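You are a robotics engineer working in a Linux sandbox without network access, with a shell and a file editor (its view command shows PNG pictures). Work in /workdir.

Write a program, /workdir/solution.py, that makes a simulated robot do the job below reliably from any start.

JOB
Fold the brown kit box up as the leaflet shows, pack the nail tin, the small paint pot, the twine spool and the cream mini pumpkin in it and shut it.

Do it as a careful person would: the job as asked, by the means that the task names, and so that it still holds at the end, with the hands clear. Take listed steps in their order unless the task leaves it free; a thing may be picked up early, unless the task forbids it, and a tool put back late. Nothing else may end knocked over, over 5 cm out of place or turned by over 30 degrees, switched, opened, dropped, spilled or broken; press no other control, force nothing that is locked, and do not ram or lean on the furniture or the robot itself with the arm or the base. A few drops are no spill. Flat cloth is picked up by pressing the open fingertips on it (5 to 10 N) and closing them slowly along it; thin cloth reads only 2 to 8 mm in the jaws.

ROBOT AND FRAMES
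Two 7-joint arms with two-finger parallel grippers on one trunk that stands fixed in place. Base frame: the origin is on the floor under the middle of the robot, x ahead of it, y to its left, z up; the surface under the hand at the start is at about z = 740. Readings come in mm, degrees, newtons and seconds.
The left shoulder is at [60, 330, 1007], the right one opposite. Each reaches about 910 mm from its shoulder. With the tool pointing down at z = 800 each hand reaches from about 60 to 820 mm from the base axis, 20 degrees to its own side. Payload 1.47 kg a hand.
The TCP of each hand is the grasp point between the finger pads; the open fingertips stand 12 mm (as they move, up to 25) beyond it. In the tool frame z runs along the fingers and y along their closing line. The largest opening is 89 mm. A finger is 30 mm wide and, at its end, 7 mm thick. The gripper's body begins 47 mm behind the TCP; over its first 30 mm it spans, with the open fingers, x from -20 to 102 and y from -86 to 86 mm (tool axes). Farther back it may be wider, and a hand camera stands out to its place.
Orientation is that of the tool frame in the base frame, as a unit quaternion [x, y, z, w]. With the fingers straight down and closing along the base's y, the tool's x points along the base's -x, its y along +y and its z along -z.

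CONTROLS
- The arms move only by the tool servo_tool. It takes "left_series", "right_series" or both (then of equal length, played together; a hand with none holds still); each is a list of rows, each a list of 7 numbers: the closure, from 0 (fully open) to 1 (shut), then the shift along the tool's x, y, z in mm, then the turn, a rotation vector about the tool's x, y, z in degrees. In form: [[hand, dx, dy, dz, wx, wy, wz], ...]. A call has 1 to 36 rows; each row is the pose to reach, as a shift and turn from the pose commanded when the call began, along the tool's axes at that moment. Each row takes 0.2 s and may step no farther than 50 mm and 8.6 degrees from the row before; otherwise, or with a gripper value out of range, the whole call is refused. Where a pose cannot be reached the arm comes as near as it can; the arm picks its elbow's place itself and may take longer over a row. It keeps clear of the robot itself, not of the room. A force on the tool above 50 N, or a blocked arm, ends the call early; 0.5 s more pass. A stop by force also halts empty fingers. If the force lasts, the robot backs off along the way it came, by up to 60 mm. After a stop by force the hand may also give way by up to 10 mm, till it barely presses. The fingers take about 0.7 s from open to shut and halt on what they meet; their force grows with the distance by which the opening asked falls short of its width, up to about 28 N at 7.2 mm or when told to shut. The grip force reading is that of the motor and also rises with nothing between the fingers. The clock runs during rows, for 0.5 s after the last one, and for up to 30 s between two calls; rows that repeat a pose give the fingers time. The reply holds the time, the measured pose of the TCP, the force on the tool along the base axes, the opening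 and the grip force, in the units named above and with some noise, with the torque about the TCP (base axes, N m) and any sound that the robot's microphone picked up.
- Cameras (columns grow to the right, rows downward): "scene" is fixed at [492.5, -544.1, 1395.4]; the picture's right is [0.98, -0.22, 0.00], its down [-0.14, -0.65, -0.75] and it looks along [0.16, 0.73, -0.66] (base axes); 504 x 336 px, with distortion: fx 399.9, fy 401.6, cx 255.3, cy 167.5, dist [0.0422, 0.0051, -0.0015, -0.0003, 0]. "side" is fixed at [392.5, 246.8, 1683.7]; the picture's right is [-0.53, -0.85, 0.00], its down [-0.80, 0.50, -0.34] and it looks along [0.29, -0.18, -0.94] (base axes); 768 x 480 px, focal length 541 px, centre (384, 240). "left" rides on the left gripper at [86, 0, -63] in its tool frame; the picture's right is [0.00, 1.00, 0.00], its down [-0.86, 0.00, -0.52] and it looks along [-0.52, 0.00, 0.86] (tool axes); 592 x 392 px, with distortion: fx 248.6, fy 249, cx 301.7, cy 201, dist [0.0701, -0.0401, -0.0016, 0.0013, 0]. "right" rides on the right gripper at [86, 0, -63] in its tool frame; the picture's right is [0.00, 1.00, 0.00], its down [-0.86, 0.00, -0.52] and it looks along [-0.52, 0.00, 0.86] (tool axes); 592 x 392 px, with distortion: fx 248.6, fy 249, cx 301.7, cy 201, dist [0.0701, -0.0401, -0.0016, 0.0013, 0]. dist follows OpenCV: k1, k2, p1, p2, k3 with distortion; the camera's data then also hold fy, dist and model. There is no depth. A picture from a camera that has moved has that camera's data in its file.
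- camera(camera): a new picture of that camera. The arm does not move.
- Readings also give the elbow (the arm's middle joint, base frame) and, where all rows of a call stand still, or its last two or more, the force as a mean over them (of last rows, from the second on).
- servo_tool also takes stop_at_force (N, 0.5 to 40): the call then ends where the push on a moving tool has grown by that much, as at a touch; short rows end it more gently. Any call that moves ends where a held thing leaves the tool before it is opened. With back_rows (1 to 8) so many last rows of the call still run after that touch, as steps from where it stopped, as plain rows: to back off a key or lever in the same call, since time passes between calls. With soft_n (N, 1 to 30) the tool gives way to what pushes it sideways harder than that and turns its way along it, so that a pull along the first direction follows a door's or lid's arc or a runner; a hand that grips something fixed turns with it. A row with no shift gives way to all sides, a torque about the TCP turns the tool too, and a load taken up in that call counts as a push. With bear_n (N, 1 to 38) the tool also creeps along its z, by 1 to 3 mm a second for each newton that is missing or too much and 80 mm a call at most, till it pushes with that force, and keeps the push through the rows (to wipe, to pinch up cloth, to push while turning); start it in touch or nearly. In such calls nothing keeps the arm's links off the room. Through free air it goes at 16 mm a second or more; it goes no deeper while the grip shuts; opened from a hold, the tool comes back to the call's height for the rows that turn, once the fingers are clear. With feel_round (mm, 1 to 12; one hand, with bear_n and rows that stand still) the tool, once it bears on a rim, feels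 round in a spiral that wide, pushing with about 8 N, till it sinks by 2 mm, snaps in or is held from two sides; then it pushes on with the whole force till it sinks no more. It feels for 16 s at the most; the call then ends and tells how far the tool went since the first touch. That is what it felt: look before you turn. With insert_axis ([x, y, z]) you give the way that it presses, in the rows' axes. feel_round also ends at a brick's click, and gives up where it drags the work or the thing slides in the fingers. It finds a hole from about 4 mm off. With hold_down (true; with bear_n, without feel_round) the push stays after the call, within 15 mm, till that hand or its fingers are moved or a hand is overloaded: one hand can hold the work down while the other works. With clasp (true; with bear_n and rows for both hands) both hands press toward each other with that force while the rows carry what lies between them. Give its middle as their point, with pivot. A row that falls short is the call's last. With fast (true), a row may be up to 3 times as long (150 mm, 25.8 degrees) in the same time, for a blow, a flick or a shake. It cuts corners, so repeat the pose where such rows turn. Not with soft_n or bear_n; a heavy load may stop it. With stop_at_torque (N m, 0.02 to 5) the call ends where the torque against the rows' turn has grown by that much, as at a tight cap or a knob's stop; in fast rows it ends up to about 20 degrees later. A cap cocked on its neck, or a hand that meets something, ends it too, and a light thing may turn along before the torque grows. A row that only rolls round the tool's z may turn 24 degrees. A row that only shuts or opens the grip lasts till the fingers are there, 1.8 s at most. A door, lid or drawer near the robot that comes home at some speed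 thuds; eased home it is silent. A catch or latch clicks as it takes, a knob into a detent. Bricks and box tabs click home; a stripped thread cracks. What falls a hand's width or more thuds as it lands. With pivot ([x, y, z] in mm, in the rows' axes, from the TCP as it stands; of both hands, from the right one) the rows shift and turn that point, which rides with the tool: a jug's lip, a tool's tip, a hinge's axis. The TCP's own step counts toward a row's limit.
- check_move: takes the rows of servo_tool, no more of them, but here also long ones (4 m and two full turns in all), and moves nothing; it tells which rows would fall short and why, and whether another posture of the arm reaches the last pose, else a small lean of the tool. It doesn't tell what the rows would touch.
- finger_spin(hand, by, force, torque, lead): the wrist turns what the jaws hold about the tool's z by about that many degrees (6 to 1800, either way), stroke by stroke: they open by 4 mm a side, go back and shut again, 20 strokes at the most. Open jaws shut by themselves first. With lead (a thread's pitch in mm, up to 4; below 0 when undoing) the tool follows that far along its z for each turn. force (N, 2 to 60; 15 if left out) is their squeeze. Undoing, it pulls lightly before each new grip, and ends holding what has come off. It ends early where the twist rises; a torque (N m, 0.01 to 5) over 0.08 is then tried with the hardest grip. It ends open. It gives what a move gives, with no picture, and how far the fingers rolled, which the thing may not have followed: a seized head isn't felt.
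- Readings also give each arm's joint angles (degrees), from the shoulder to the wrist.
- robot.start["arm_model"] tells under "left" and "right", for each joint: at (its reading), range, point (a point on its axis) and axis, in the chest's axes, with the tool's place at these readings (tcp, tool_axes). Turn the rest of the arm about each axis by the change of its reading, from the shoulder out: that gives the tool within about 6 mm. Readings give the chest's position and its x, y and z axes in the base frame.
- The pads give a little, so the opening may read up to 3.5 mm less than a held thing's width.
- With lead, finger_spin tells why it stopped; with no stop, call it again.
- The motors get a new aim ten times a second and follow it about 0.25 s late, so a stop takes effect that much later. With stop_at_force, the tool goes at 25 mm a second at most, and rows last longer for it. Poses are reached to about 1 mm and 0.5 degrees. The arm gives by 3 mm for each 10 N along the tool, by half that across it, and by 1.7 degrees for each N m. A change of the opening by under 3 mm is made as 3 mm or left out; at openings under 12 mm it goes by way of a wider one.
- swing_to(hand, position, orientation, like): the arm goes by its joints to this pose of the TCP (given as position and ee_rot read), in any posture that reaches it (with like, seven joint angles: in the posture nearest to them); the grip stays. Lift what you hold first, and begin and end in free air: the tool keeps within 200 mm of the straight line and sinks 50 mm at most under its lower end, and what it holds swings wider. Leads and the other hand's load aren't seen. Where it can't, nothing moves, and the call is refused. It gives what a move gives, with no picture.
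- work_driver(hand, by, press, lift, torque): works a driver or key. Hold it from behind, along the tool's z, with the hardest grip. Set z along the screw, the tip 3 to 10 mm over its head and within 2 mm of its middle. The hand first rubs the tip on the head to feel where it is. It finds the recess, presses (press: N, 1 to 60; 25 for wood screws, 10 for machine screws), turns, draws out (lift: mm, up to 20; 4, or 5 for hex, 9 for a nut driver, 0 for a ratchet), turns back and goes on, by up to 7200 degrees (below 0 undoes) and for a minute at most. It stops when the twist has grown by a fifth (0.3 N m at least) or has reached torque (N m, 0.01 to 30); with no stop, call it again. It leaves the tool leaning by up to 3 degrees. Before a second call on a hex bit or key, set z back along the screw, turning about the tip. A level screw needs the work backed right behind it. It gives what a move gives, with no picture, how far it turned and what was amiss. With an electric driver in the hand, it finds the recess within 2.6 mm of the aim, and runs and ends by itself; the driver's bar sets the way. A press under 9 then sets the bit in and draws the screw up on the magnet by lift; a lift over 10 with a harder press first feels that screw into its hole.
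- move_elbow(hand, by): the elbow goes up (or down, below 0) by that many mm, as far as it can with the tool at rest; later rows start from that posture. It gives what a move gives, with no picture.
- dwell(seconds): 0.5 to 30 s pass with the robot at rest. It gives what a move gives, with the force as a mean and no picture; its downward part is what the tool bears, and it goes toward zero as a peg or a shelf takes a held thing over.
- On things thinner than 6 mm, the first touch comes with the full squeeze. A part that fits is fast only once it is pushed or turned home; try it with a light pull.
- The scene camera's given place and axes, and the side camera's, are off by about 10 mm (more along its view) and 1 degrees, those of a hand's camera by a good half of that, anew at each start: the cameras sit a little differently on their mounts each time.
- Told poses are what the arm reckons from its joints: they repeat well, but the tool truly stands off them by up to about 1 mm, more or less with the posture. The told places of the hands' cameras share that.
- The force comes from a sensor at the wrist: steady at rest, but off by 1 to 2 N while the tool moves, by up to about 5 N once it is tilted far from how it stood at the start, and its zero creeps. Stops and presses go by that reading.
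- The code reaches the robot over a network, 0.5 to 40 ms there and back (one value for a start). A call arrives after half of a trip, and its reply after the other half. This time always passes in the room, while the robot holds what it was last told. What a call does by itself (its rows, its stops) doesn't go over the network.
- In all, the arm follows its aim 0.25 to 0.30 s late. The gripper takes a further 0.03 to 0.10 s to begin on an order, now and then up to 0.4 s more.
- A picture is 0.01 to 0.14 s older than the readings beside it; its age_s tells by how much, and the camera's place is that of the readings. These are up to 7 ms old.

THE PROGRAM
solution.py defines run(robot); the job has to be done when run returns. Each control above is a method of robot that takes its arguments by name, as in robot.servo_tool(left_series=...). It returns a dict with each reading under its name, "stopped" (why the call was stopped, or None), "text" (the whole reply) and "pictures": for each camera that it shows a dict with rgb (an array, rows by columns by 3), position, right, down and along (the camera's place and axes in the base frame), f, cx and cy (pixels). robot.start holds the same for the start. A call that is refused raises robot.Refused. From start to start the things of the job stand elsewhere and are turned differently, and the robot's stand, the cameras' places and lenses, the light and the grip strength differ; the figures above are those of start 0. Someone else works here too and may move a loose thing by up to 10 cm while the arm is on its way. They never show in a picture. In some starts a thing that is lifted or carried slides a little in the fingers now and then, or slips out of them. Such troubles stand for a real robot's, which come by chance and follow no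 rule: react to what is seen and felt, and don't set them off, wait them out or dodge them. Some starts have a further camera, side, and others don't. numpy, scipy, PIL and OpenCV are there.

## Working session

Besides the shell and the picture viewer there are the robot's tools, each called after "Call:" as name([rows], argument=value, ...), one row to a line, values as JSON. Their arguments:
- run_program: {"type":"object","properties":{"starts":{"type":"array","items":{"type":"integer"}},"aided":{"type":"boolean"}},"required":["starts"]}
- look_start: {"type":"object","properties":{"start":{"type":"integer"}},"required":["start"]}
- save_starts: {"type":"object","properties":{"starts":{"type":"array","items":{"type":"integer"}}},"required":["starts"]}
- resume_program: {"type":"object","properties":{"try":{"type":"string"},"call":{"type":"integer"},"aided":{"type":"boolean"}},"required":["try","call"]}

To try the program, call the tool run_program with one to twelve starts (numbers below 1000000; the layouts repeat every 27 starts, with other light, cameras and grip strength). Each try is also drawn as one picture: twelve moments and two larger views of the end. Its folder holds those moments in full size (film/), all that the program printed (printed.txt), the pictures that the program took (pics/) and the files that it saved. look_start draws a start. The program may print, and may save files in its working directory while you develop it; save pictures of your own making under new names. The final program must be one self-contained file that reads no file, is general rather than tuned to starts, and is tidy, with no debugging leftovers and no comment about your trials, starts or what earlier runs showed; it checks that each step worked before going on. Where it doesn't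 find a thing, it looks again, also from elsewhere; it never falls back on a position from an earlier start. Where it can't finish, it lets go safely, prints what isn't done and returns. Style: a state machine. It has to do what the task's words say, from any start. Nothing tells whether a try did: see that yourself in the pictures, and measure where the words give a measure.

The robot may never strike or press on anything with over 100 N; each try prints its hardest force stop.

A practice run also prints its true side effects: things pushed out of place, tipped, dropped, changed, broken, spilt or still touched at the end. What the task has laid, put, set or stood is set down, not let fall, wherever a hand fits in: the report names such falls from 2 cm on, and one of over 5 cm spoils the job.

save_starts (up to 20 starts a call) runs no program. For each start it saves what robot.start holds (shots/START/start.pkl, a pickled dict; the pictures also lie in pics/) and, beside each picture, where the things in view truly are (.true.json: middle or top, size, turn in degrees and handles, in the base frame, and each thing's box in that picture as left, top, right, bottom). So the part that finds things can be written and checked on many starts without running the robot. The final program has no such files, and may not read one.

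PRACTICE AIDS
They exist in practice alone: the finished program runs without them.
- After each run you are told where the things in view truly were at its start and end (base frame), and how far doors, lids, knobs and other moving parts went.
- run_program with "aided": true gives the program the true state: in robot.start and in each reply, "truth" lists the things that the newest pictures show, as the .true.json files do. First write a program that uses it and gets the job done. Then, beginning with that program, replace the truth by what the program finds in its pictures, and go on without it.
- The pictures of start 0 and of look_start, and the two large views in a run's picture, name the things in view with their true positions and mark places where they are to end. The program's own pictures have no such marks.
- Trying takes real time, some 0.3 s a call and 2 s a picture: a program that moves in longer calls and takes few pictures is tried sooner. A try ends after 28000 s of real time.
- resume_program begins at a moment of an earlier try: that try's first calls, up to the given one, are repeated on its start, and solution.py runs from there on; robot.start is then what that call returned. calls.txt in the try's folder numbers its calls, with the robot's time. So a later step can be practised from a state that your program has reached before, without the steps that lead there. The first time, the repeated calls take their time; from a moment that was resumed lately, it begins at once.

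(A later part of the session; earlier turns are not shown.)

```bash
cd /workdir; ls; ls dev; wc -l dev/*.py; cat dev/mk.sh; cat dev/a_base.py
```

```text
dev
pics
runs
shots
solution.py
start0
a_base.py
b_eyes.py
c_job.py
kin.py
lg.sh
lib0.py
mk.sh
off.py
old_c_job.txt
tools.py
v.py
z_dev.py
  206 dev/a_base.py
  281 dev/b_eyes.py
  514 dev/c_job.py
   23 dev/kin.py
  113 dev/lib0.py
   23 dev/off.py
   19 dev/tools.py
    8 dev/v.py
   89 dev/z_dev.py
 1276 total
#!/bin/bash
# usage: dev/mk.sh < test run
cd /workdir; cat dev/a_base.py $(ls dev/b_*.py 2>/dev/null) dev/c_job.py dev/z_dev.py > solution.py; cat >> solution.py; python3 -c "import ast;ast.parse(open('/workdir/solution.py').read())"
import re

import cv2
import numpy as np
from scipy.optimize import least_squares
from scipy.spatial.transform import Rotation

TABLE = 740.0
HANDS = ("left", "right")
U, V, Z = np.eye(3)
OPEN = 88.9


class Trouble(Exception):
    """A step did not work."""


# ---------------------------------------------------------------- geometry

def sind(degrees):
    return np.sin(np.radians(degrees))


def cosd(degrees):
    return np.cos(np.radians(degrees))


def unit(vector):
    vector = np.asarray(vector, float)
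    return vector / np.linalg.norm(vector)


def turn(axis, degrees):
    return Rotation.from_rotvec(unit(axis) * np.radians(degrees)).as_matrix()


def leaning(toward, degrees):
    """The fingers' direction when the hand's top leans toward a level direction."""
    return -Z * cosd(degrees) - unit(toward) * sind(degrees)


def steps(first, last, most):
    return np.linspace(first, last, int(np.ceil(abs(last - first) / most)) + 1)


def fingertip(width):
    """How far the fingertips stand beyond the TCP at this opening."""
    return np.sqrt(55.0 ** 2 - (width / 2 - 9) ** 2) - 29.9


class Pose:
    """A TCP pose in the base frame, with the jaws' opening."""

    def __init__(self, position, axes, width):
        self.position, self.axes, self.width = np.array(position, float), np.array(axes, float), width

    def shifted(self, by):
        return Pose(self.position + by, self.axes, self.width)

    def opened(self, width):
        return Pose(self.position, self.axes, width)

    def height(self):
        """How high the fingertips are over the table."""
        return self.position[2] + self.axes[2, 2] * fingertip(self.width) - TABLE

    def spin(self, other):
        return Rotation.from_matrix(self.axes.T @ other.axes).as_rotvec(degrees=True)

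    def toward(self, other, part):
        return Pose(self.position + part * (other.position - self.position),
                    self.axes @ Rotation.from_rotvec(part * self.spin(other), degrees=True).as_matrix(),
                    self.width + part * (other.width - self.width))

    def longest_step(self, goal, done, pace):
        """The share of the way to a goal that the next row may cover."""
        distance, rise = np.linalg.norm(goal.position - self.position), goal.height() - self.height()
        if rise < distance / 2:
            pace = min(pace, np.interp(self.height() + done * rise, [75, 130], [13, 45]))
        return 1 / max(distance / pace, np.linalg.norm(self.spin(goal)) / 7.5, 1)


class Frame:
    """Axes on the table. For the box: u across it, v toward its lid, z up. It may be mirrored."""

    def __init__(self, x, y, heading, mirror=1):
        self.origin, self.heading, self.mirror = np.array([x, y, TABLE]), heading, mirror
        self.axes = turn(Z, heading) @ np.diag([1.0, mirror, 1.0])

    def to_base(self, points):
        return self.origin + np.asarray(points, float) @ self.axes.T

    def moved(self, by, heading=0.0):
        return Frame(*self.to_base(by)[:2], self.heading + heading, self.mirror)

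    def from_base(self, points):
        return (np.asarray(points, float) - self.origin) @ self.axes

    def pose(self, point, along, camera, width=0.0, finger=None):
        """Puts the fingertips' middle at a point, or the pad's end of the finger on the side `finger`."""
        z = unit(self.axes @ along)
        x = self.axes @ camera
        x = unit(x - z * (x @ z))
        y = np.cross(z, x)
        position = self.to_base(point) - z * fingertip(width)
        if finger is not None:
            position -= y * np.sign(y @ (self.axes @ finger)) * width / 2
        return Pose(position, np.column_stack([x, y, z]), width)


# ---------------------------------------------------------------- the arms

class Arms:
    """Moves the hands through poses and keeps the newest readings."""

    def __init__(self, robot):
        self.robot, self.reading = robot, robot.start
        self.aim = {hand: self.measured(hand) for hand in HANDS}
        self.carrying, self.clicks = False, 0

    def measured(self, hand):
        axes = Rotation.from_quat(self.reading[hand + "_ee_rot"]).as_matrix()
        return Pose(self.reading[hand + "_position"], axes, self.width(hand))

    def width(self, hand):
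        return float(np.clip(self.reading[hand + "_gripper_width"], 0, OPEN))

    def force(self, hand):
        return np.array(self.reading[hand + "_force"], float)

    def _rows(self, paths, pace):
        """Splits paths of equal length into rows that go in step. Near the table the hands go gently."""
        rows = {hand: [] for hand in paths}
        last = {hand: self.aim[hand] for hand in paths}
        for goals in zip(*paths.values()):
            goals, done = dict(zip(paths, goals)), 0.0
            parts = []
            while done < 1 - 1e-6:
                done += min(last[hand].longest_step(goal, done, pace) for hand, goal in goals.items())
                parts.append(done)
            for hand, goal in goals.items():
                rows[hand] += [last[hand].toward(goal, part / done) for part in parts]
            last = goals
        return rows

    def _row(self, hand, pose):
        start = self.aim[hand]
        closure = np.clip(1 - pose.width / OPEN, 0, 1)
        return [float(value) for value in (closure, *((pose.position - start.position) @ start.axes), *start.spin(pose))]

    def move_both(self, paths, pace=45.0, **options):
        """Plays the paths; `pace` is the longest step of a row. Tells why it stopped, or None."""
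        rows = self._rows(paths, pace)
        while any(rows.values()):
            series = {hand: [self._row(hand, pose) for pose in poses[:36]] for hand, poses in rows.items()}
            spun = np.max([np.linalg.norm(np.array(part)[:, 4:], axis=1) for part in series.values()], axis=0)
            count = int(np.argmax(spun > 90)) if spun.max() > 90 else len(spun)
            self.reading = self.robot.servo_tool(
                **{hand + "_series": part[:count] for hand, part in series.items()}, **options)
            self.clicks += sum(line.count("click") for line in self.reading["text"].splitlines() if "heard" in line)
            stopped, before = self.reading["stopped"], dict(self.aim)
            if not stopped:
                self.aim.update({hand: poses[count - 1] for hand, poses in rows.items()})
                rows = {hand: poses[count:] for hand, poses in rows.items()}
                continue
            for hand in rows if "as was asked" in stopped else HANDS:
                self.aim[hand] = self.measured(hand).opened(self.aim[hand].width)
            if "as was asked" in stopped:
                return stopped
            if "left the tool" not in stopped or self.carrying:
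                raise Trouble(stopped)
            row = int(re.search(r"row (\d+)", stopped).group(1)) - 1
            left = len(next(iter(rows.values()))) - row
            rows = self._rows({hand: rows[hand][row:] if hand in rows else [before[hand]] * left for hand in HANDS}, pace)
        return None

    def move(self, hand, *poses, **options):
        return self.move_both({hand: list(poses)}, **options)

    def jaws(self, hand, width):
        return self.move(hand, self.aim[hand].opened(width))

    def wait(self, seconds):
        self.reading = self.robot.dwell(seconds=seconds)

    def posture(self, hand, pose):
        """Joint angles of a relaxed, elbow-up posture for a pose."""
        side = 1 if hand == "left" else -1
        wrist = pose.position - 247 * pose.axes[:, 2]
        ahead, inward = wrist[0] - 60, 330 - side * wrist[1]
        bearing = np.degrees(np.arctan2(inward, ahead))
        camera = np.degrees(np.arctan2(-side * pose.axes[1, 0], pose.axes[0, 0]))
        reach = np.hypot(ahead, inward)
        shoulder = np.interp(reach, [300, 600, 700], [-8, 38, 60])
        elbow = np.interp(reach, [300, 600, 700], [163, 95, 55])
        return [bearing, shoulder, 0.0, elbow, 0.0, 180 - shoulder - elbow, (bearing - camera + 180) % 360 - 180]

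    def swing(self, hand, pose):
        orientation = Rotation.from_matrix(pose.axes).as_quat()
        try:
            self.reading = self.robot.swing_to(hand=hand, position=pose.position.tolist(), orientation=orientation.tolist(),
                                               like=[float(angle) for angle in self.posture(hand, pose)])
        except self.robot.Refused:
            self.move(hand, pose.opened(self.aim[hand].width))
        else:
            self.aim[hand] = self.measured(hand).opened(self.aim[hand].width)
```

```bash
cd /workdir; cat dev/c_job.py
```

```text
# ---------------------------------------------------------------- the job

CLEAR, FINGER = 115.0, 8.0
INSIDE_EDGE = 46.0
SIDES = {-1: "near", 1: "far"}


class Job:
    def __init__(self, robot):
        self.robot, self.arms, self.eyes = robot, Arms(robot), Eyes(robot)
        self.box, self.angles, self.pressed = None, {}, {}
        self.fixed_cameras = []

    # ------------------------------------------------------------ small moves

    @property
    def lid_hand(self):
        return HANDS[self.box.mirror < 0]

    @property
    def front_hand(self):
        return HANDS[self.box.mirror > 0]

    def outward(self, hand):
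        """The direction along the box toward this hand's end."""
        return V if hand == self.lid_hand else -V

    def by_edge(self, inside, y):
        """The box's frame when it lies square to the table's edge, its middle this far inside it."""
        edge = self.eyes.edge
        return Frame(*edge.to_base(inside * U + y * V)[:2], edge.heading, self.box.mirror)

    def press(self, poses, force):
        """Goes down to poses that just touch, then on till each hand bears this force, straight down."""
        arms = self.arms
        arms.move_both({hand: [pose.shifted(10 * Z)] for hand, pose in poses.items()})
        free = {hand: arms.force(hand) for hand in poses}
        offsets = {hand: np.array([-0.1, 0, -0.55]) * force for hand in poses}
        for _ in range(5):
            arms.move_both({hand: [pose.shifted(offsets[hand])] for hand, pose in poses.items()}, pace=8)
            self.pressed.update(offsets)
            borne = {hand: arms.force(hand) - free[hand] for hand in poses}
            if all(f[2] > 0.85 * force and np.hypot(*f[:2]) < 0.5 + 0.07 * force for f in borne.values()):
                return
            for hand, f in borne.items():
                offsets[hand] = offsets[hand] + np.append(0.6 * f[:2], -np.clip((force - f[2]) / 1.6, -3, 6))
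        if min(f[2] for f in borne.values()) < force / 2:
            raise Trouble("nothing under the fingers to press on")

    def rise(self, *hands, height=CLEAR):
        """Eases off what the hands press on and takes them straight up."""
        paths = {}
        for hand in hands:
            eased = self.arms.aim[hand].shifted(-self.pressed.pop(hand, 0 * Z))
            tips = eased.height()
            if tips < height - 1:
                paths[hand] = [eased, eased.shifted(min(5, height - tips) * Z), eased.shifted((height - tips) * Z)]
        if paths:
            self.arms.move_both(paths)

    def park(self, hand):
        self.rise(hand)
        side = 1 if hand == "left" else -1
        self.arms.swing(hand, Frame(430, 330 * side, 0).pose(220 * Z, -Z, U, self.arms.aim[hand].width))

    def travel(self, hand, pose):
        """Goes through free air: by the joints where the hand has far to turn."""
        if np.linalg.norm(self.arms.aim[hand].spin(pose)) > 100:
            self.arms.swing(hand, pose)
        self.arms.move(hand, pose)

    def holding_pose(self, frame, hand, u, away):
        out = self.outward(hand)
        return frame.pose(u * U + away * out + 6.5 * Z, leaning(out, 30), U)

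    def hold_down(self, hand, u=0.0, away=32.0):
        """Holds the box's bottom down with shut fingers that lean out of the other hand's way."""
        pose = self.holding_pose(self.box, hand, u, away)
        self.travel(hand, pose.shifted(CLEAR * Z))
        self.press({hand: pose}, 25)

    # ------------------------------------------------------------ looking

    def survey(self):
        """Finds the flat blank and the table's edge, and learns from them how the cameras really sit."""
        arms, eyes = self.arms, self.eyes
        views = [eyes.view(camera, picture) for camera, picture in self.robot.start["pictures"].items()]
        rough = eyes.rough_blank(views)
        middle = Frame(540, np.clip(rough.to_base(69 * V)[1], -90, 170) if rough else 50, 0)
        ends = {"left": V, "right": -V}
        for hand, out in ends.items():
            arms.swing(hand, middle.pose(170 * out + 210 * Z, -Z, out, OPEN))
        views += [eyes.view(hand) for hand in HANDS]
        arms.move_both({hand: [middle.pose(50 * U + 140 * out + 210 * Z, leaning(out, 20), U, OPEN)]
                        for hand, out in ends.items()})
        views += [eyes.view(hand) for hand in HANDS]
        rough = eyes.rough_blank(views)
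        close = [view for view in views if view.camera in HANDS]
        eyes.edge = eyes.find_edge(close)
        self.box, _, met = eyes.fit(views, rough, {}, calibrate=eyes.cameras, reaches=(30, 20, 12, 7, 4))
        eyes.edge = eyes.find_edge(close)
        self.fixed_cameras = [view.camera for view, share in zip(views, met) if view.camera not in HANDS and share > 0.4]
        self.dev.compare('survey', met)  #dev

    def look(self, *creases, back_off=True):
        """Measures the box's place and these creases."""
        arms, eyes = self.arms, self.eyes
        if back_off:
            self.rise(*HANDS)
            arms.move_both({hand: [self.box.pose(40 * U + 30 * V + 150 * self.outward(hand) + 180 * Z,
                                                 leaning(self.outward(hand), 20), U, OPEN)] for hand in HANDS})
        views = [eyes.view(camera) for camera in (*HANDS, *self.fixed_cameras)]
        self.dev.before(creases)  #dev
        self.box, self.angles, met = eyes.fit(views, self.box, self.angles, creases)
        self.dev.compare('look', met)  #dev

    # ------------------------------------------------------------ the blank to the table's edge

    def drag(self, goal):
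        """Slides the flat blank to another place with a hand on its front wall and one on its back wall."""
        arms, start = self.arms, self.box
        poses = {hand: self.holding_pose(start, hand, 0, 108) for hand in HANDS}
        arms.move_both({hand: [pose.shifted(CLEAR * Z)] for hand, pose in poses.items()})
        self.press(poses, 10)
        count = max(np.linalg.norm(goal.origin - start.origin) / 14, abs(goal.heading - start.heading) / 4)
        frames = [Frame(*(start.origin + part * (goal.origin - start.origin))[:2],
                        start.heading + part * (goal.heading - start.heading), start.mirror)
                  for part in steps(0, 1, 1 / max(count, 1))]
        arms.move_both({hand: [self.holding_pose(frame, hand, 0, 108).shifted(self.pressed[hand]) for frame in frames]
                        for hand in HANDS})
        self.box = goal

    def lay_out(self):
        goal = self.by_edge(85, -65 * self.box.mirror)
        for _ in range(3):
            self.drag(goal)
            self.look()
            if np.linalg.norm(self.box.origin - goal.origin) < 12 and abs(self.box.heading - goal.heading) < 3.5:
                return

    # ------------------------------------------------------------ sides and ears

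    def under_edge(self, hinge, out, length, angle, lean, camera, width=OPEN, bite=13.0):
        """The pose in which the outer pad bears a panel that stands at this angle: on its edge, later on its face."""
        along = out * cosd(angle) + Z * sind(angle)
        edge = hinge + Z * CARD / 2 + length * along + CARD / 2 * (out * sind(angle) - Z * cosd(angle))
        slope = along if angle > 90 - lean else -leaning(out, lean)
        return self.box.pose(edge - bite * slope, leaning(out, lean), camera, width, out)

    def near_side(self):
        arms, hand = self.arms, self.front_hand

        def bearing(angle):
            return self.under_edge(-SIDE_HINGE * U - 45 * V, -U, 48.5, angle, 28, -V, bite=15)

        self.hold_down(self.lid_hand, 20)
        below = bearing(0).shifted(-13 * Z)
        above = below.shifted(-70 * below.axes[:, 2])
        self.travel(hand, above.shifted(60 * Z))
        arms.move(hand, above, below, *[bearing(angle) for angle in steps(0, 143, 9)])
        self.dev.angles('near side')  #dev
        arms.wait(4)
        arms.move(hand, *[bearing(angle) for angle in steps(143, 62, 12)])
        self.angles["near side"] = 77
        self.look("near side")

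    def side_grip(self, frame, sign, angle, tilt=0.0, width=0.0):
        """A pose on the near (-1) or far (1) side at its angle, with the blank tipped over the table's edge."""
        tip = turn(V, -tilt)
        along = sign * U * cosd(angle) + Z * sind(angle)
        point = (INSIDE_EDGE + sign * SIDE_HINGE) * U - sign * 50 * V + Z * CARD / 2 + 21 * along
        return frame.pose(tip @ point - INSIDE_EDGE * U, -tip @ along, -sign * V, width)

    def far_side(self):
        arms, holder, hand = self.arms, self.lid_hand, self.front_hand
        angle, goal = self.angles["near side"], self.by_edge(INSIDE_EDGE, self.box.origin[1])
        grip = self.side_grip(self.box, -1, angle, width=30)
        astride = self.side_grip(goal, 1, 47, 17, OPEN)
        self.travel(hand, astride.shifted(50 * Z + 8 * goal.axes[:, 0]))
        self.travel(holder, grip.shifted(-90 * grip.axes[:, 2]))
        arms.move(holder, grip)
        arms.move(holder, self.side_grip(self.box, -1, angle))
        arms.move(holder, self.side_grip(goal, -1, angle), self.side_grip(goal, -1, angle, 17), pace=15)
        self.box = goal
        arms.move(hand, astride.shifted(8 * goal.axes[:, 0]), astride)
        arms.move(hand, self.side_grip(goal, 1, 47, 17))
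        free = self.side_grip(goal, -1, angle, 17, 36)
        arms.move(holder, free)
        arms.move(holder, free.shifted(-60 * free.axes[:, 2]), free.shifted(-90 * free.axes[:, 2] + goal.axes @ (130 * V + 50 * Z)))
        arms.move(hand, *[self.side_grip(goal, 1, angle) for angle in steps(64, 136, 7)])
        self.dev.angles('far side')  #dev
        arms.wait(2)
        arms.move(hand, *[self.side_grip(goal, 1, angle) for angle in steps(129, 84, 7)])
        arms.jaws(hand, 30)
        self.angles["far side"] = 77
        self.look("near side", "far side")

    def fold_ear(self, hand, sign, fold=135):
        """Takes an ear between the fingers and turns it about its crease."""
        arms, out, side = self.arms, self.outward(hand), self.angles[SIDES[sign] + " side"]

        def on_ear(angle, width, tilt=88.0):
            up = sign * U * cosd(tilt) + Z * sind(tilt)
            along = out * cosd(angle) + (Z * cosd(tilt) - sign * U * sind(tilt)) * sind(angle)
            point = sign * SIDE_HINGE * U + EAR_HINGE * out + 26 * up + 41 * along
            return self.box.pose(point, -up, -sign * along, width)

        first = on_ear(0, 34, side)
        self.travel(hand, first.shifted(-65 * first.axes[:, 2]))
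        arms.move(hand, first)
        arms.move(hand, on_ear(0, 0, side))
        arms.move(hand, *[on_ear(angle, 0) for angle in steps(0, fold, 7)])
        self.dev.angles('ear')  #dev
        arms.move(hand, *[on_ear(angle, 0) for angle in steps(fold, fold - 49, 7)], on_ear(fold - 56, 0, side))
        arms.jaws(hand, 30)
        self.rise(hand, height=90)

    def fold_ears(self):
        for end, hand, holder in (("front", self.front_hand, self.lid_hand), ("back", self.lid_hand, self.front_hand)):
            self.hold_down(holder, 15, 48)
            for sign, side in SIDES.items():
                self.fold_ear(hand, sign)
                self.angles[f"{side} {end} ear"] = 77
            self.look("near side", "far side")

    # ------------------------------------------------------------ the front wall

    def front_wall(self):
        arms, hand = self.arms, self.front_hand

        def bearing(angle):
            across = np.interp(angle, [20, 60], [-70, -20])
            return self.under_edge(-END_HINGE * V + across * U, -V, 102, angle, 40, U, 40, 15)

        self.hold_down(self.lid_hand, 0, 42)
        below = bearing(0).shifted(-8 * Z)
        above = below.shifted(-60 * below.axes[:, 2])
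        self.travel(hand, above.shifted(50 * Z))
        arms.move(hand, above, below)
        arms.move(hand, *[bearing(angle) for angle in steps(0, 92, 7)])
        self.dev.angles('front')  #dev
        arms.wait(2)
        arms.move(hand, *[bearing(angle) for angle in steps(92, 40, 13)])
        arms.move(hand, bearing(40).shifted(-50 * bearing(40).axes[:, 2]))
        self.angles["front wall"] = 46
        self.look("near side", "far side", "front wall")

    def hold_sides(self):
        """Presses both back ears down and together with the open fingertips, which stands both sides upright."""
        arms, hand = self.arms, self.lid_hand

        def on_ears(height, width):
            return self.box.pose(87 * V + height * Z, -Z, V, width)

        self.travel(hand, on_ears(CLEAR, OPEN))
        arms.move(hand, on_ears(62, OPEN))
        arms.move(hand, on_ears(48, OPEN), pace=5)
        arms.move(hand, on_ears(38, 64), pace=2)
        arms.move(hand, on_ears(29, 64).shifted(-2 * U), pace=3)
        self.pressed[hand] = -2 * U - 10 * Z
        self.angles.update({"near side": 92, "far side": 92})
        self.look("near side", "far side", "front wall", back_off=False)

    def behind_wall(self, angle):
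        """The pose in which the back of the shut fingers bears the front wall at this angle."""
        pose = self.under_edge(-END_HINGE * V + 15 * U, -V, 102, angle, 40, U, 0, 15)
        return pose.shifted(self.box.axes @ (-7 * (V * cosd(40) + Z * sind(40))))

    def roll_pose(self, roll):
        """The leading fingertip on the inner wall, rolled over by this angle; the other finger backs the front wall."""
        def direction(angle):
            return V * sind(angle) + Z * cosd(angle)

        reach = np.interp(roll, [0, 60, 90, 120, 180], [38, 46, 42, 37, 40])
        point = (-END_HINGE * V + (CARD / 2 + WALL) * Z + 6.7 * direction(min(0.85 * roll, 88))
                 + reach * direction(roll) + CARD / 2 * direction(roll - 90) - V * np.interp(roll, [50, 80], [7, 0]))
        lean = np.interp(roll, [90, 120, 150, 170], [40, 27, 10, 0])
        backing = -END_HINGE - np.interp(roll, [100, 150], [4, 1.5])
        width = (point[1] - backing) / cosd(lean) if roll > 85 else 66
        return self.box.pose(point + 15 * U, leaning(-V, lean), U, width, V)

    def roll_in(self):
        arms, hand, presser = self.arms, self.front_hand, self.lid_hand
        self.hold_sides()
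        first = self.angles["front wall"] - 24
        arms.move(hand, self.behind_wall(first).shifted(self.box.axes @ (-45 * V + 55 * Z)), self.behind_wall(first))
        arms.move(hand, *[self.behind_wall(wall) for wall in steps(first, 80, 10)], self.roll_pose(0))
        for a0, a1 in ((0, 60), (60, 90), (90, 125), (125, 150), (150, 180)):
            arms.move(hand, *[self.roll_pose(roll) for roll in steps(a0, a1, 5)])
            self.dev.angles(f'roll {a1}', presser)  #dev
        arms.jaws(hand, 0)
        self.dev.angles('shut', presser)  #dev
        self.rise(presser, height=125)
        top = self.box.pose(-40 * U - 82 * V + 59 * Z, leaning((-0.7, 0.7, 0), 45), U + V)
        arms.move(presser, top.shifted(self.box.axes @ (-20 * U + 70 * V + 40 * Z)), top.shifted(15 * Z))
        self.press({presser: top}, 22)
        self.dev.angles('pressed')  #dev
        arms.jaws(hand, 30)
        self.dev.angles(f'clicks {arms.clicks}')  #dev
        self.rise(presser)
        arms.move(presser, arms.aim[presser].shifted(self.box.axes @ (150 * V + 30 * Z)))
        self.angles.update({"near side": 89, "far side": 89, "front wall": 90, "wall top": 83, "inner wall": 97})
        self.look()

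    # ------------------------------------------------------------ back wall and lid

    def wall_grip(self, frame, width=0.0):
        return frame.pose(10 * U - 78.3 * V + 20 * Z, leaning(U, 22), U, width)

    def behind(self, hinge, out, length, angle, lean, camera, bite=13.0):
        """The pose in which the shut fingers bear a panel from behind: on its edge at first, later on its face."""
        along, face = out * cosd(angle) + Z * sind(angle), out * sind(angle) - Z * cosd(angle)
        edge = hinge + length * along + CARD / 2 * face
        axis, back = leaning(out, lean), Z * sind(lean) - out * cosd(lean)
        if angle < 90 - lean:
            point = edge + bite * axis - FINGER * back
        else:
            point = edge - bite * along + FINGER * abs(back @ face) * face
        return self.box.pose(point, axis, camera)

    def tuck_ear(self, sign, fold=160):
        """Sweeps a back ear well past its place with the back of the shut fingers, so that it stays inside."""
        arms, hand = self.arms, self.lid_hand

        def behind(angle, gap=0.0):
            along, face = V * cosd(angle) - sign * U * sind(angle), V * sind(angle) + sign * U * cosd(angle)
            point = sign * SIDE_HINGE * U + EAR_HINGE * V + 24 * Z + 30 * along + (9 + gap) * face
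            return self.box.pose(point, -Z, -sign * along, 0)

        first = behind(70, 14)
        self.travel(hand, first.shifted(65 * Z))
        arms.move(hand, first, *[behind(angle) for angle in steps(70, fold, 7)])
        self.dev.angles('ear')  #dev
        arms.wait(2)
        arms.move(hand, behind(fold - 25), behind(fold - 50).shifted(25 * Z), behind(fold - 60).shifted(65 * Z))
        self.angles[SIDES[sign] + " back ear"] = 95

    def back_wall(self):
        arms, hand, holder = self.arms, self.lid_hand, self.front_hand

        def behind(angle):
            pose = self.under_edge(END_HINGE * V - 98 * U, V, 194, angle, 40, U, 0, np.interp(angle, [0, 60], [15, 28]))
            return pose.shifted(self.box.axes @ (7 * (V * cosd(40) - Z * sind(40))))

        grip = self.wall_grip(self.box, 30)
        arms.move(holder, grip.shifted(-70 * grip.axes[:, 2]), grip)
        arms.jaws(holder, 0)
        for sign in SIDES:
            self.tuck_ear(sign)
        below = behind(0).shifted(-6 * Z)
        above = below.shifted(-60 * below.axes[:, 2])
        self.travel(hand, above.shifted(80 * Z))
        arms.move(hand, above, below)
        arms.move(hand, *[behind(angle) for angle in steps(0, 102, 6)])
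        self.dev.angles('back')  #dev
        arms.move(hand, *[behind(angle) for angle in steps(102, 25, 9)])
        arms.move(hand, behind(25).shifted(-70 * behind(25).axes[:, 2]))
        arms.move(hand, self.box.pose(40 * U + 300 * V + 230 * Z, leaning(V, 20), U, OPEN))
        goal = self.by_edge(max(95, 505 - self.eyes.edge.origin[0]), self.box.origin[1])
        arms.move(holder, self.wall_grip(goal).shifted(Z), pace=12)
        self.box = goal
        self.angles["back wall"] = 33
        self.look("back wall", "lid", back_off=False)

    def lid_axes(self, back, lid=0.0):
        """The lid's hinge, the direction along the lid and that of its inner face."""
        hinge = END_HINGE * V + Z * CARD / 2 + WALL * (V * cosd(back) + Z * sind(back))
        return hinge, V * cosd(back + lid) + Z * sind(back + lid), Z * cosd(back + lid) - V * sind(back + lid)

    def fold_lid_part(self, part):
        """Takes the near wing (-1), the far wing (1) or the flap (0) between the fingers and turns it over."""
        arms, hand, back = self.arms, self.lid_hand, self.angles["back wall"]

        def on_part(back, angle, width):
            hinge, along, face = self.lid_axes(back)
            panel = (part * U if part else along) * cosd(angle) + face * sind(angle)
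            if part:
                return self.box.pose(hinge + 82 * part * U + 110 * along + 22 * panel, -panel * sind(30) - along * cosd(30), panel, width)
            return self.box.pose(hinge + 153 * along + 18 * panel, -panel, U, width)

        low, fold = (back, 127) if part else (4, 140)
        astride = on_part(back, 25, OPEN)
        self.travel(hand, astride.shifted(-45 * astride.axes[:, 2] + 40 * Z))
        arms.move(hand, astride.shifted(-45 * astride.axes[:, 2]), astride, on_part(back, 25, 45), on_part(back, 25, 0), on_part(back, 25, 0))
        arms.move(hand, *[on_part(back + min(1.5 * share, 1) * (low - back), 25 + (fold - 25) * share, 0) for share in steps(0, 1, 0.06)])
        self.dev.angles('lid part')  #dev
        arms.wait(3)
        released = on_part(back if part else 12, 0.6 * fold, 50)
        arms.move(hand, *[on_part(back if part else 8, angle, 0) for angle in steps(fold, 0.6 * fold, 7)], released, released.shifted(-50 * released.axes[:, 2] + 20 * Z))

    def lid_parts(self):
        for part in (-1, 1, 0):
            self.fold_lid_part(part)
        self.arms.jaws(self.front_hand, 30)
        self.angles.update({"near wing": 72, "far wing": 72, "flap": 80, "back wall": 11, "lid": 0})
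        self.look("back wall", "near wing", "far wing", "flap")

    # ------------------------------------------------------------ packing

    def pack(self, item, slot):
        arms = self.arms
        place, across, high = item
        hand = "left" if place[1] > 0 else "right"
        away = place - [60, 330 if hand == "left" else -330]
        tilt = np.degrees(np.arcsin(np.clip((np.linalg.norm(away) - 690) / 247, 0, 0.7)))
        spot = Frame(*place, np.degrees(np.arctan2(away[1], away[0])))

        def holding(frame, point, toward, width):
            along = leaning(toward, tilt)
            pose = frame.pose(point + max(high - 15, 10 + 18 * sind(tilt)) * Z + 7 * along, along, -toward, across)
            return pose.opened(width)

        around = holding(spot, 0 * Z, -U, across + 24)
        self.travel(hand, around.shifted(90 * Z))
        self.eyes.view(hand)  #dev
        arms.move(hand, around.shifted(40 * Z), around, pace=25)
        arms.jaws(hand, across - 8)
        arms.move(hand, arms.aim[hand].shifted(65 * Z))
        inside = holding(self.box, slot + CARD * Z, self.outward(hand), across - 8)
        arms.move(hand, inside.shifted(62 * Z))
        arms.move(hand, inside.shifted(12 * Z), pace=25)
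        arms.move(hand, inside.shifted(-4 * Z), pace=3, stop_at_force=3)
        arms.jaws(hand, across + 9)
        self.park(hand)

    def pack_all(self):
        for hand in HANDS:
            self.park(hand)
        for item, slot in zip(self.dev.items(), ((37, -22), (37, 40), (-37, 40), (-37, -22))):
            self.pack(item, np.array([*slot, 0.0]))
        self.look("back wall", "near wing", "far wing", "flap")

    # ------------------------------------------------------------ shutting

    def raise_lid(self):
        arms, hand, holder = self.arms, self.lid_hand, self.front_hand
        grip = self.box.pose(-SIDE_HINGE * U - 28 * V + 32 * Z, leaning(-V, 35), -V, 28)
        self.travel(holder, grip.shifted(80 * Z))
        arms.move(holder, grip.shifted(30 * Z), grip, pace=20)
        arms.jaws(holder, 0)

        def raising(angle):
            return self.behind(END_HINGE * V + 1.5 * Z, V, 201, angle, 40, U, np.interp(angle, [10, 60], [13, 28]))

        def lowering(angle):
            return self.behind(END_HINGE * V + 49.5 * Z, V, 153, angle, 40, U, 28)

        below = raising(5.5)
        above = below.shifted(30 * V @ self.box.axes.T)
        self.travel(hand, above.shifted(130 * Z))
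        arms.move(hand, above, below)
        arms.move(hand, *[raising(angle) for angle in steps(6, 98, 6)], *[lowering(angle) for angle in steps(103, 128, 4)])
        arms.wait(3)
        self.dev.angles('raised')  #dev
        arms.jaws(holder, 28)
        arms.move(holder, grip.shifted(-70 * grip.axes[:, 2]))

    def lid_rim(self, gape, part):
        """The crease of the near wing (-1), far wing (1) or flap (0): a point on it, the way out, the lid's normal."""
        along, face = Z * sind(gape) - V * cosd(gape), Z * cosd(gape) + V * sind(gape)
        hinge = END_HINGE * V + (WALL + CARD / 2) * Z
        return (hinge + 82 * part * U + 112 * along, part * U, face) if part else (hinge + 153 * along, along, face)

    def astride(self, gape, part, push):
        """One finger holds the lid at this gape, the other stands this far outside a wing's or the flap's crease."""
        rim, out, face = self.lid_rim(gape, part)
        lean, inset = (33, 46) if part else (28, 43)
        return self.box.pose(rim - inset * out + CARD / 2 * face, -face * cosd(lean) - out * sind(lean),
                             np.cross(U, face) if part else U, (inset + push) / cosd(lean), -out)

    def beside_wing(self, gape, push):
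        rim, out, face = self.lid_rim(gape, 1)
        return self.box.pose(rim + (push + 14) * out - 25 * face, leaning(V, 42) * cosd(20) - U * sind(20), U)

    def tuck_wings(self):
        arms, far, near = self.arms, self.lid_hand, self.front_hand
        lift, outside = self.box.axes @ self.lid_rim(50, 1)[2], -self.box.axes[:, 0]
        first = self.astride(50, -1, 26)
        arms.move(near, arms.aim[near].shifted(110 * outside + 70 * Z), first.shifted(65 * lift + 75 * outside))
        self.dev.angles('by')  #dev
        arms.move(near, first.shifted(30 * lift + 12 * outside), first.shifted(12 * lift), first, pace=20)
        self.dev.angles('near')  #dev
        beside = self.beside_wing(50, 26)
        arms.move(far, arms.aim[far].shifted(20 * lift), beside.shifted(55 * lift), beside)
        stages = ([(50, push) for push in steps(22, -6, 4)] + [(gape, -6) for gape in steps(50, 21, 3)]
                  + [(21, push) for push in steps(-2, 14, 4)])
        arms.move_both({near: [self.astride(gape, -1, push) for gape, push in stages],
                        far: [self.beside_wing(gape, push) for gape, push in stages]}, pace=8)
        self.dev.angles('wings')  #dev

    def tuck_flap(self):
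        arms, hand, fence = self.arms, self.front_hand, self.lid_hand
        behind = self.box.pose((END_HINGE + CARD / 2) * V + 24 * Z, leaning(V, 36), U, 84, V)
        arms.move(fence, arms.aim[fence].shifted(70 * Z), behind.shifted(self.box.axes @ (15 * V + 90 * Z)), behind.shifted(self.box.axes @ (12 * V + 15 * Z)))
        arms.move(fence, behind, pace=8)
        arms.move(hand, arms.aim[hand].shifted(75 * Z))
        first = self.astride(21, 0, 30)
        self.travel(hand, first.shifted(65 * Z))
        arms.move(hand, first.shifted(20 * Z), first, pace=12)
        self.dev.angles('front')  #dev
        arms.move(hand, *[self.astride(21, 0, push) for push in (*steps(26, -7, 4), -7)],
                  *[self.astride(gape, 0, -7) for gape in steps(21, 10, 2)])
        self.dev.angles('flap in')  #dev
        arms.move(hand, *[self.astride(10, 0, push) for push in steps(0, 34, 9)],
                  *[self.astride(gape, 0, 34) for gape in steps(10, -2, 2)])
        arms.wait(3)
        self.angles.update({"near wing": 88, "far wing": 88, "flap": 89, "back wall": 90, "lid": 90})
        self.look("lid")

    def shut(self):
        self.raise_lid()
        self.tuck_wings()
        self.tuck_flap()
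```

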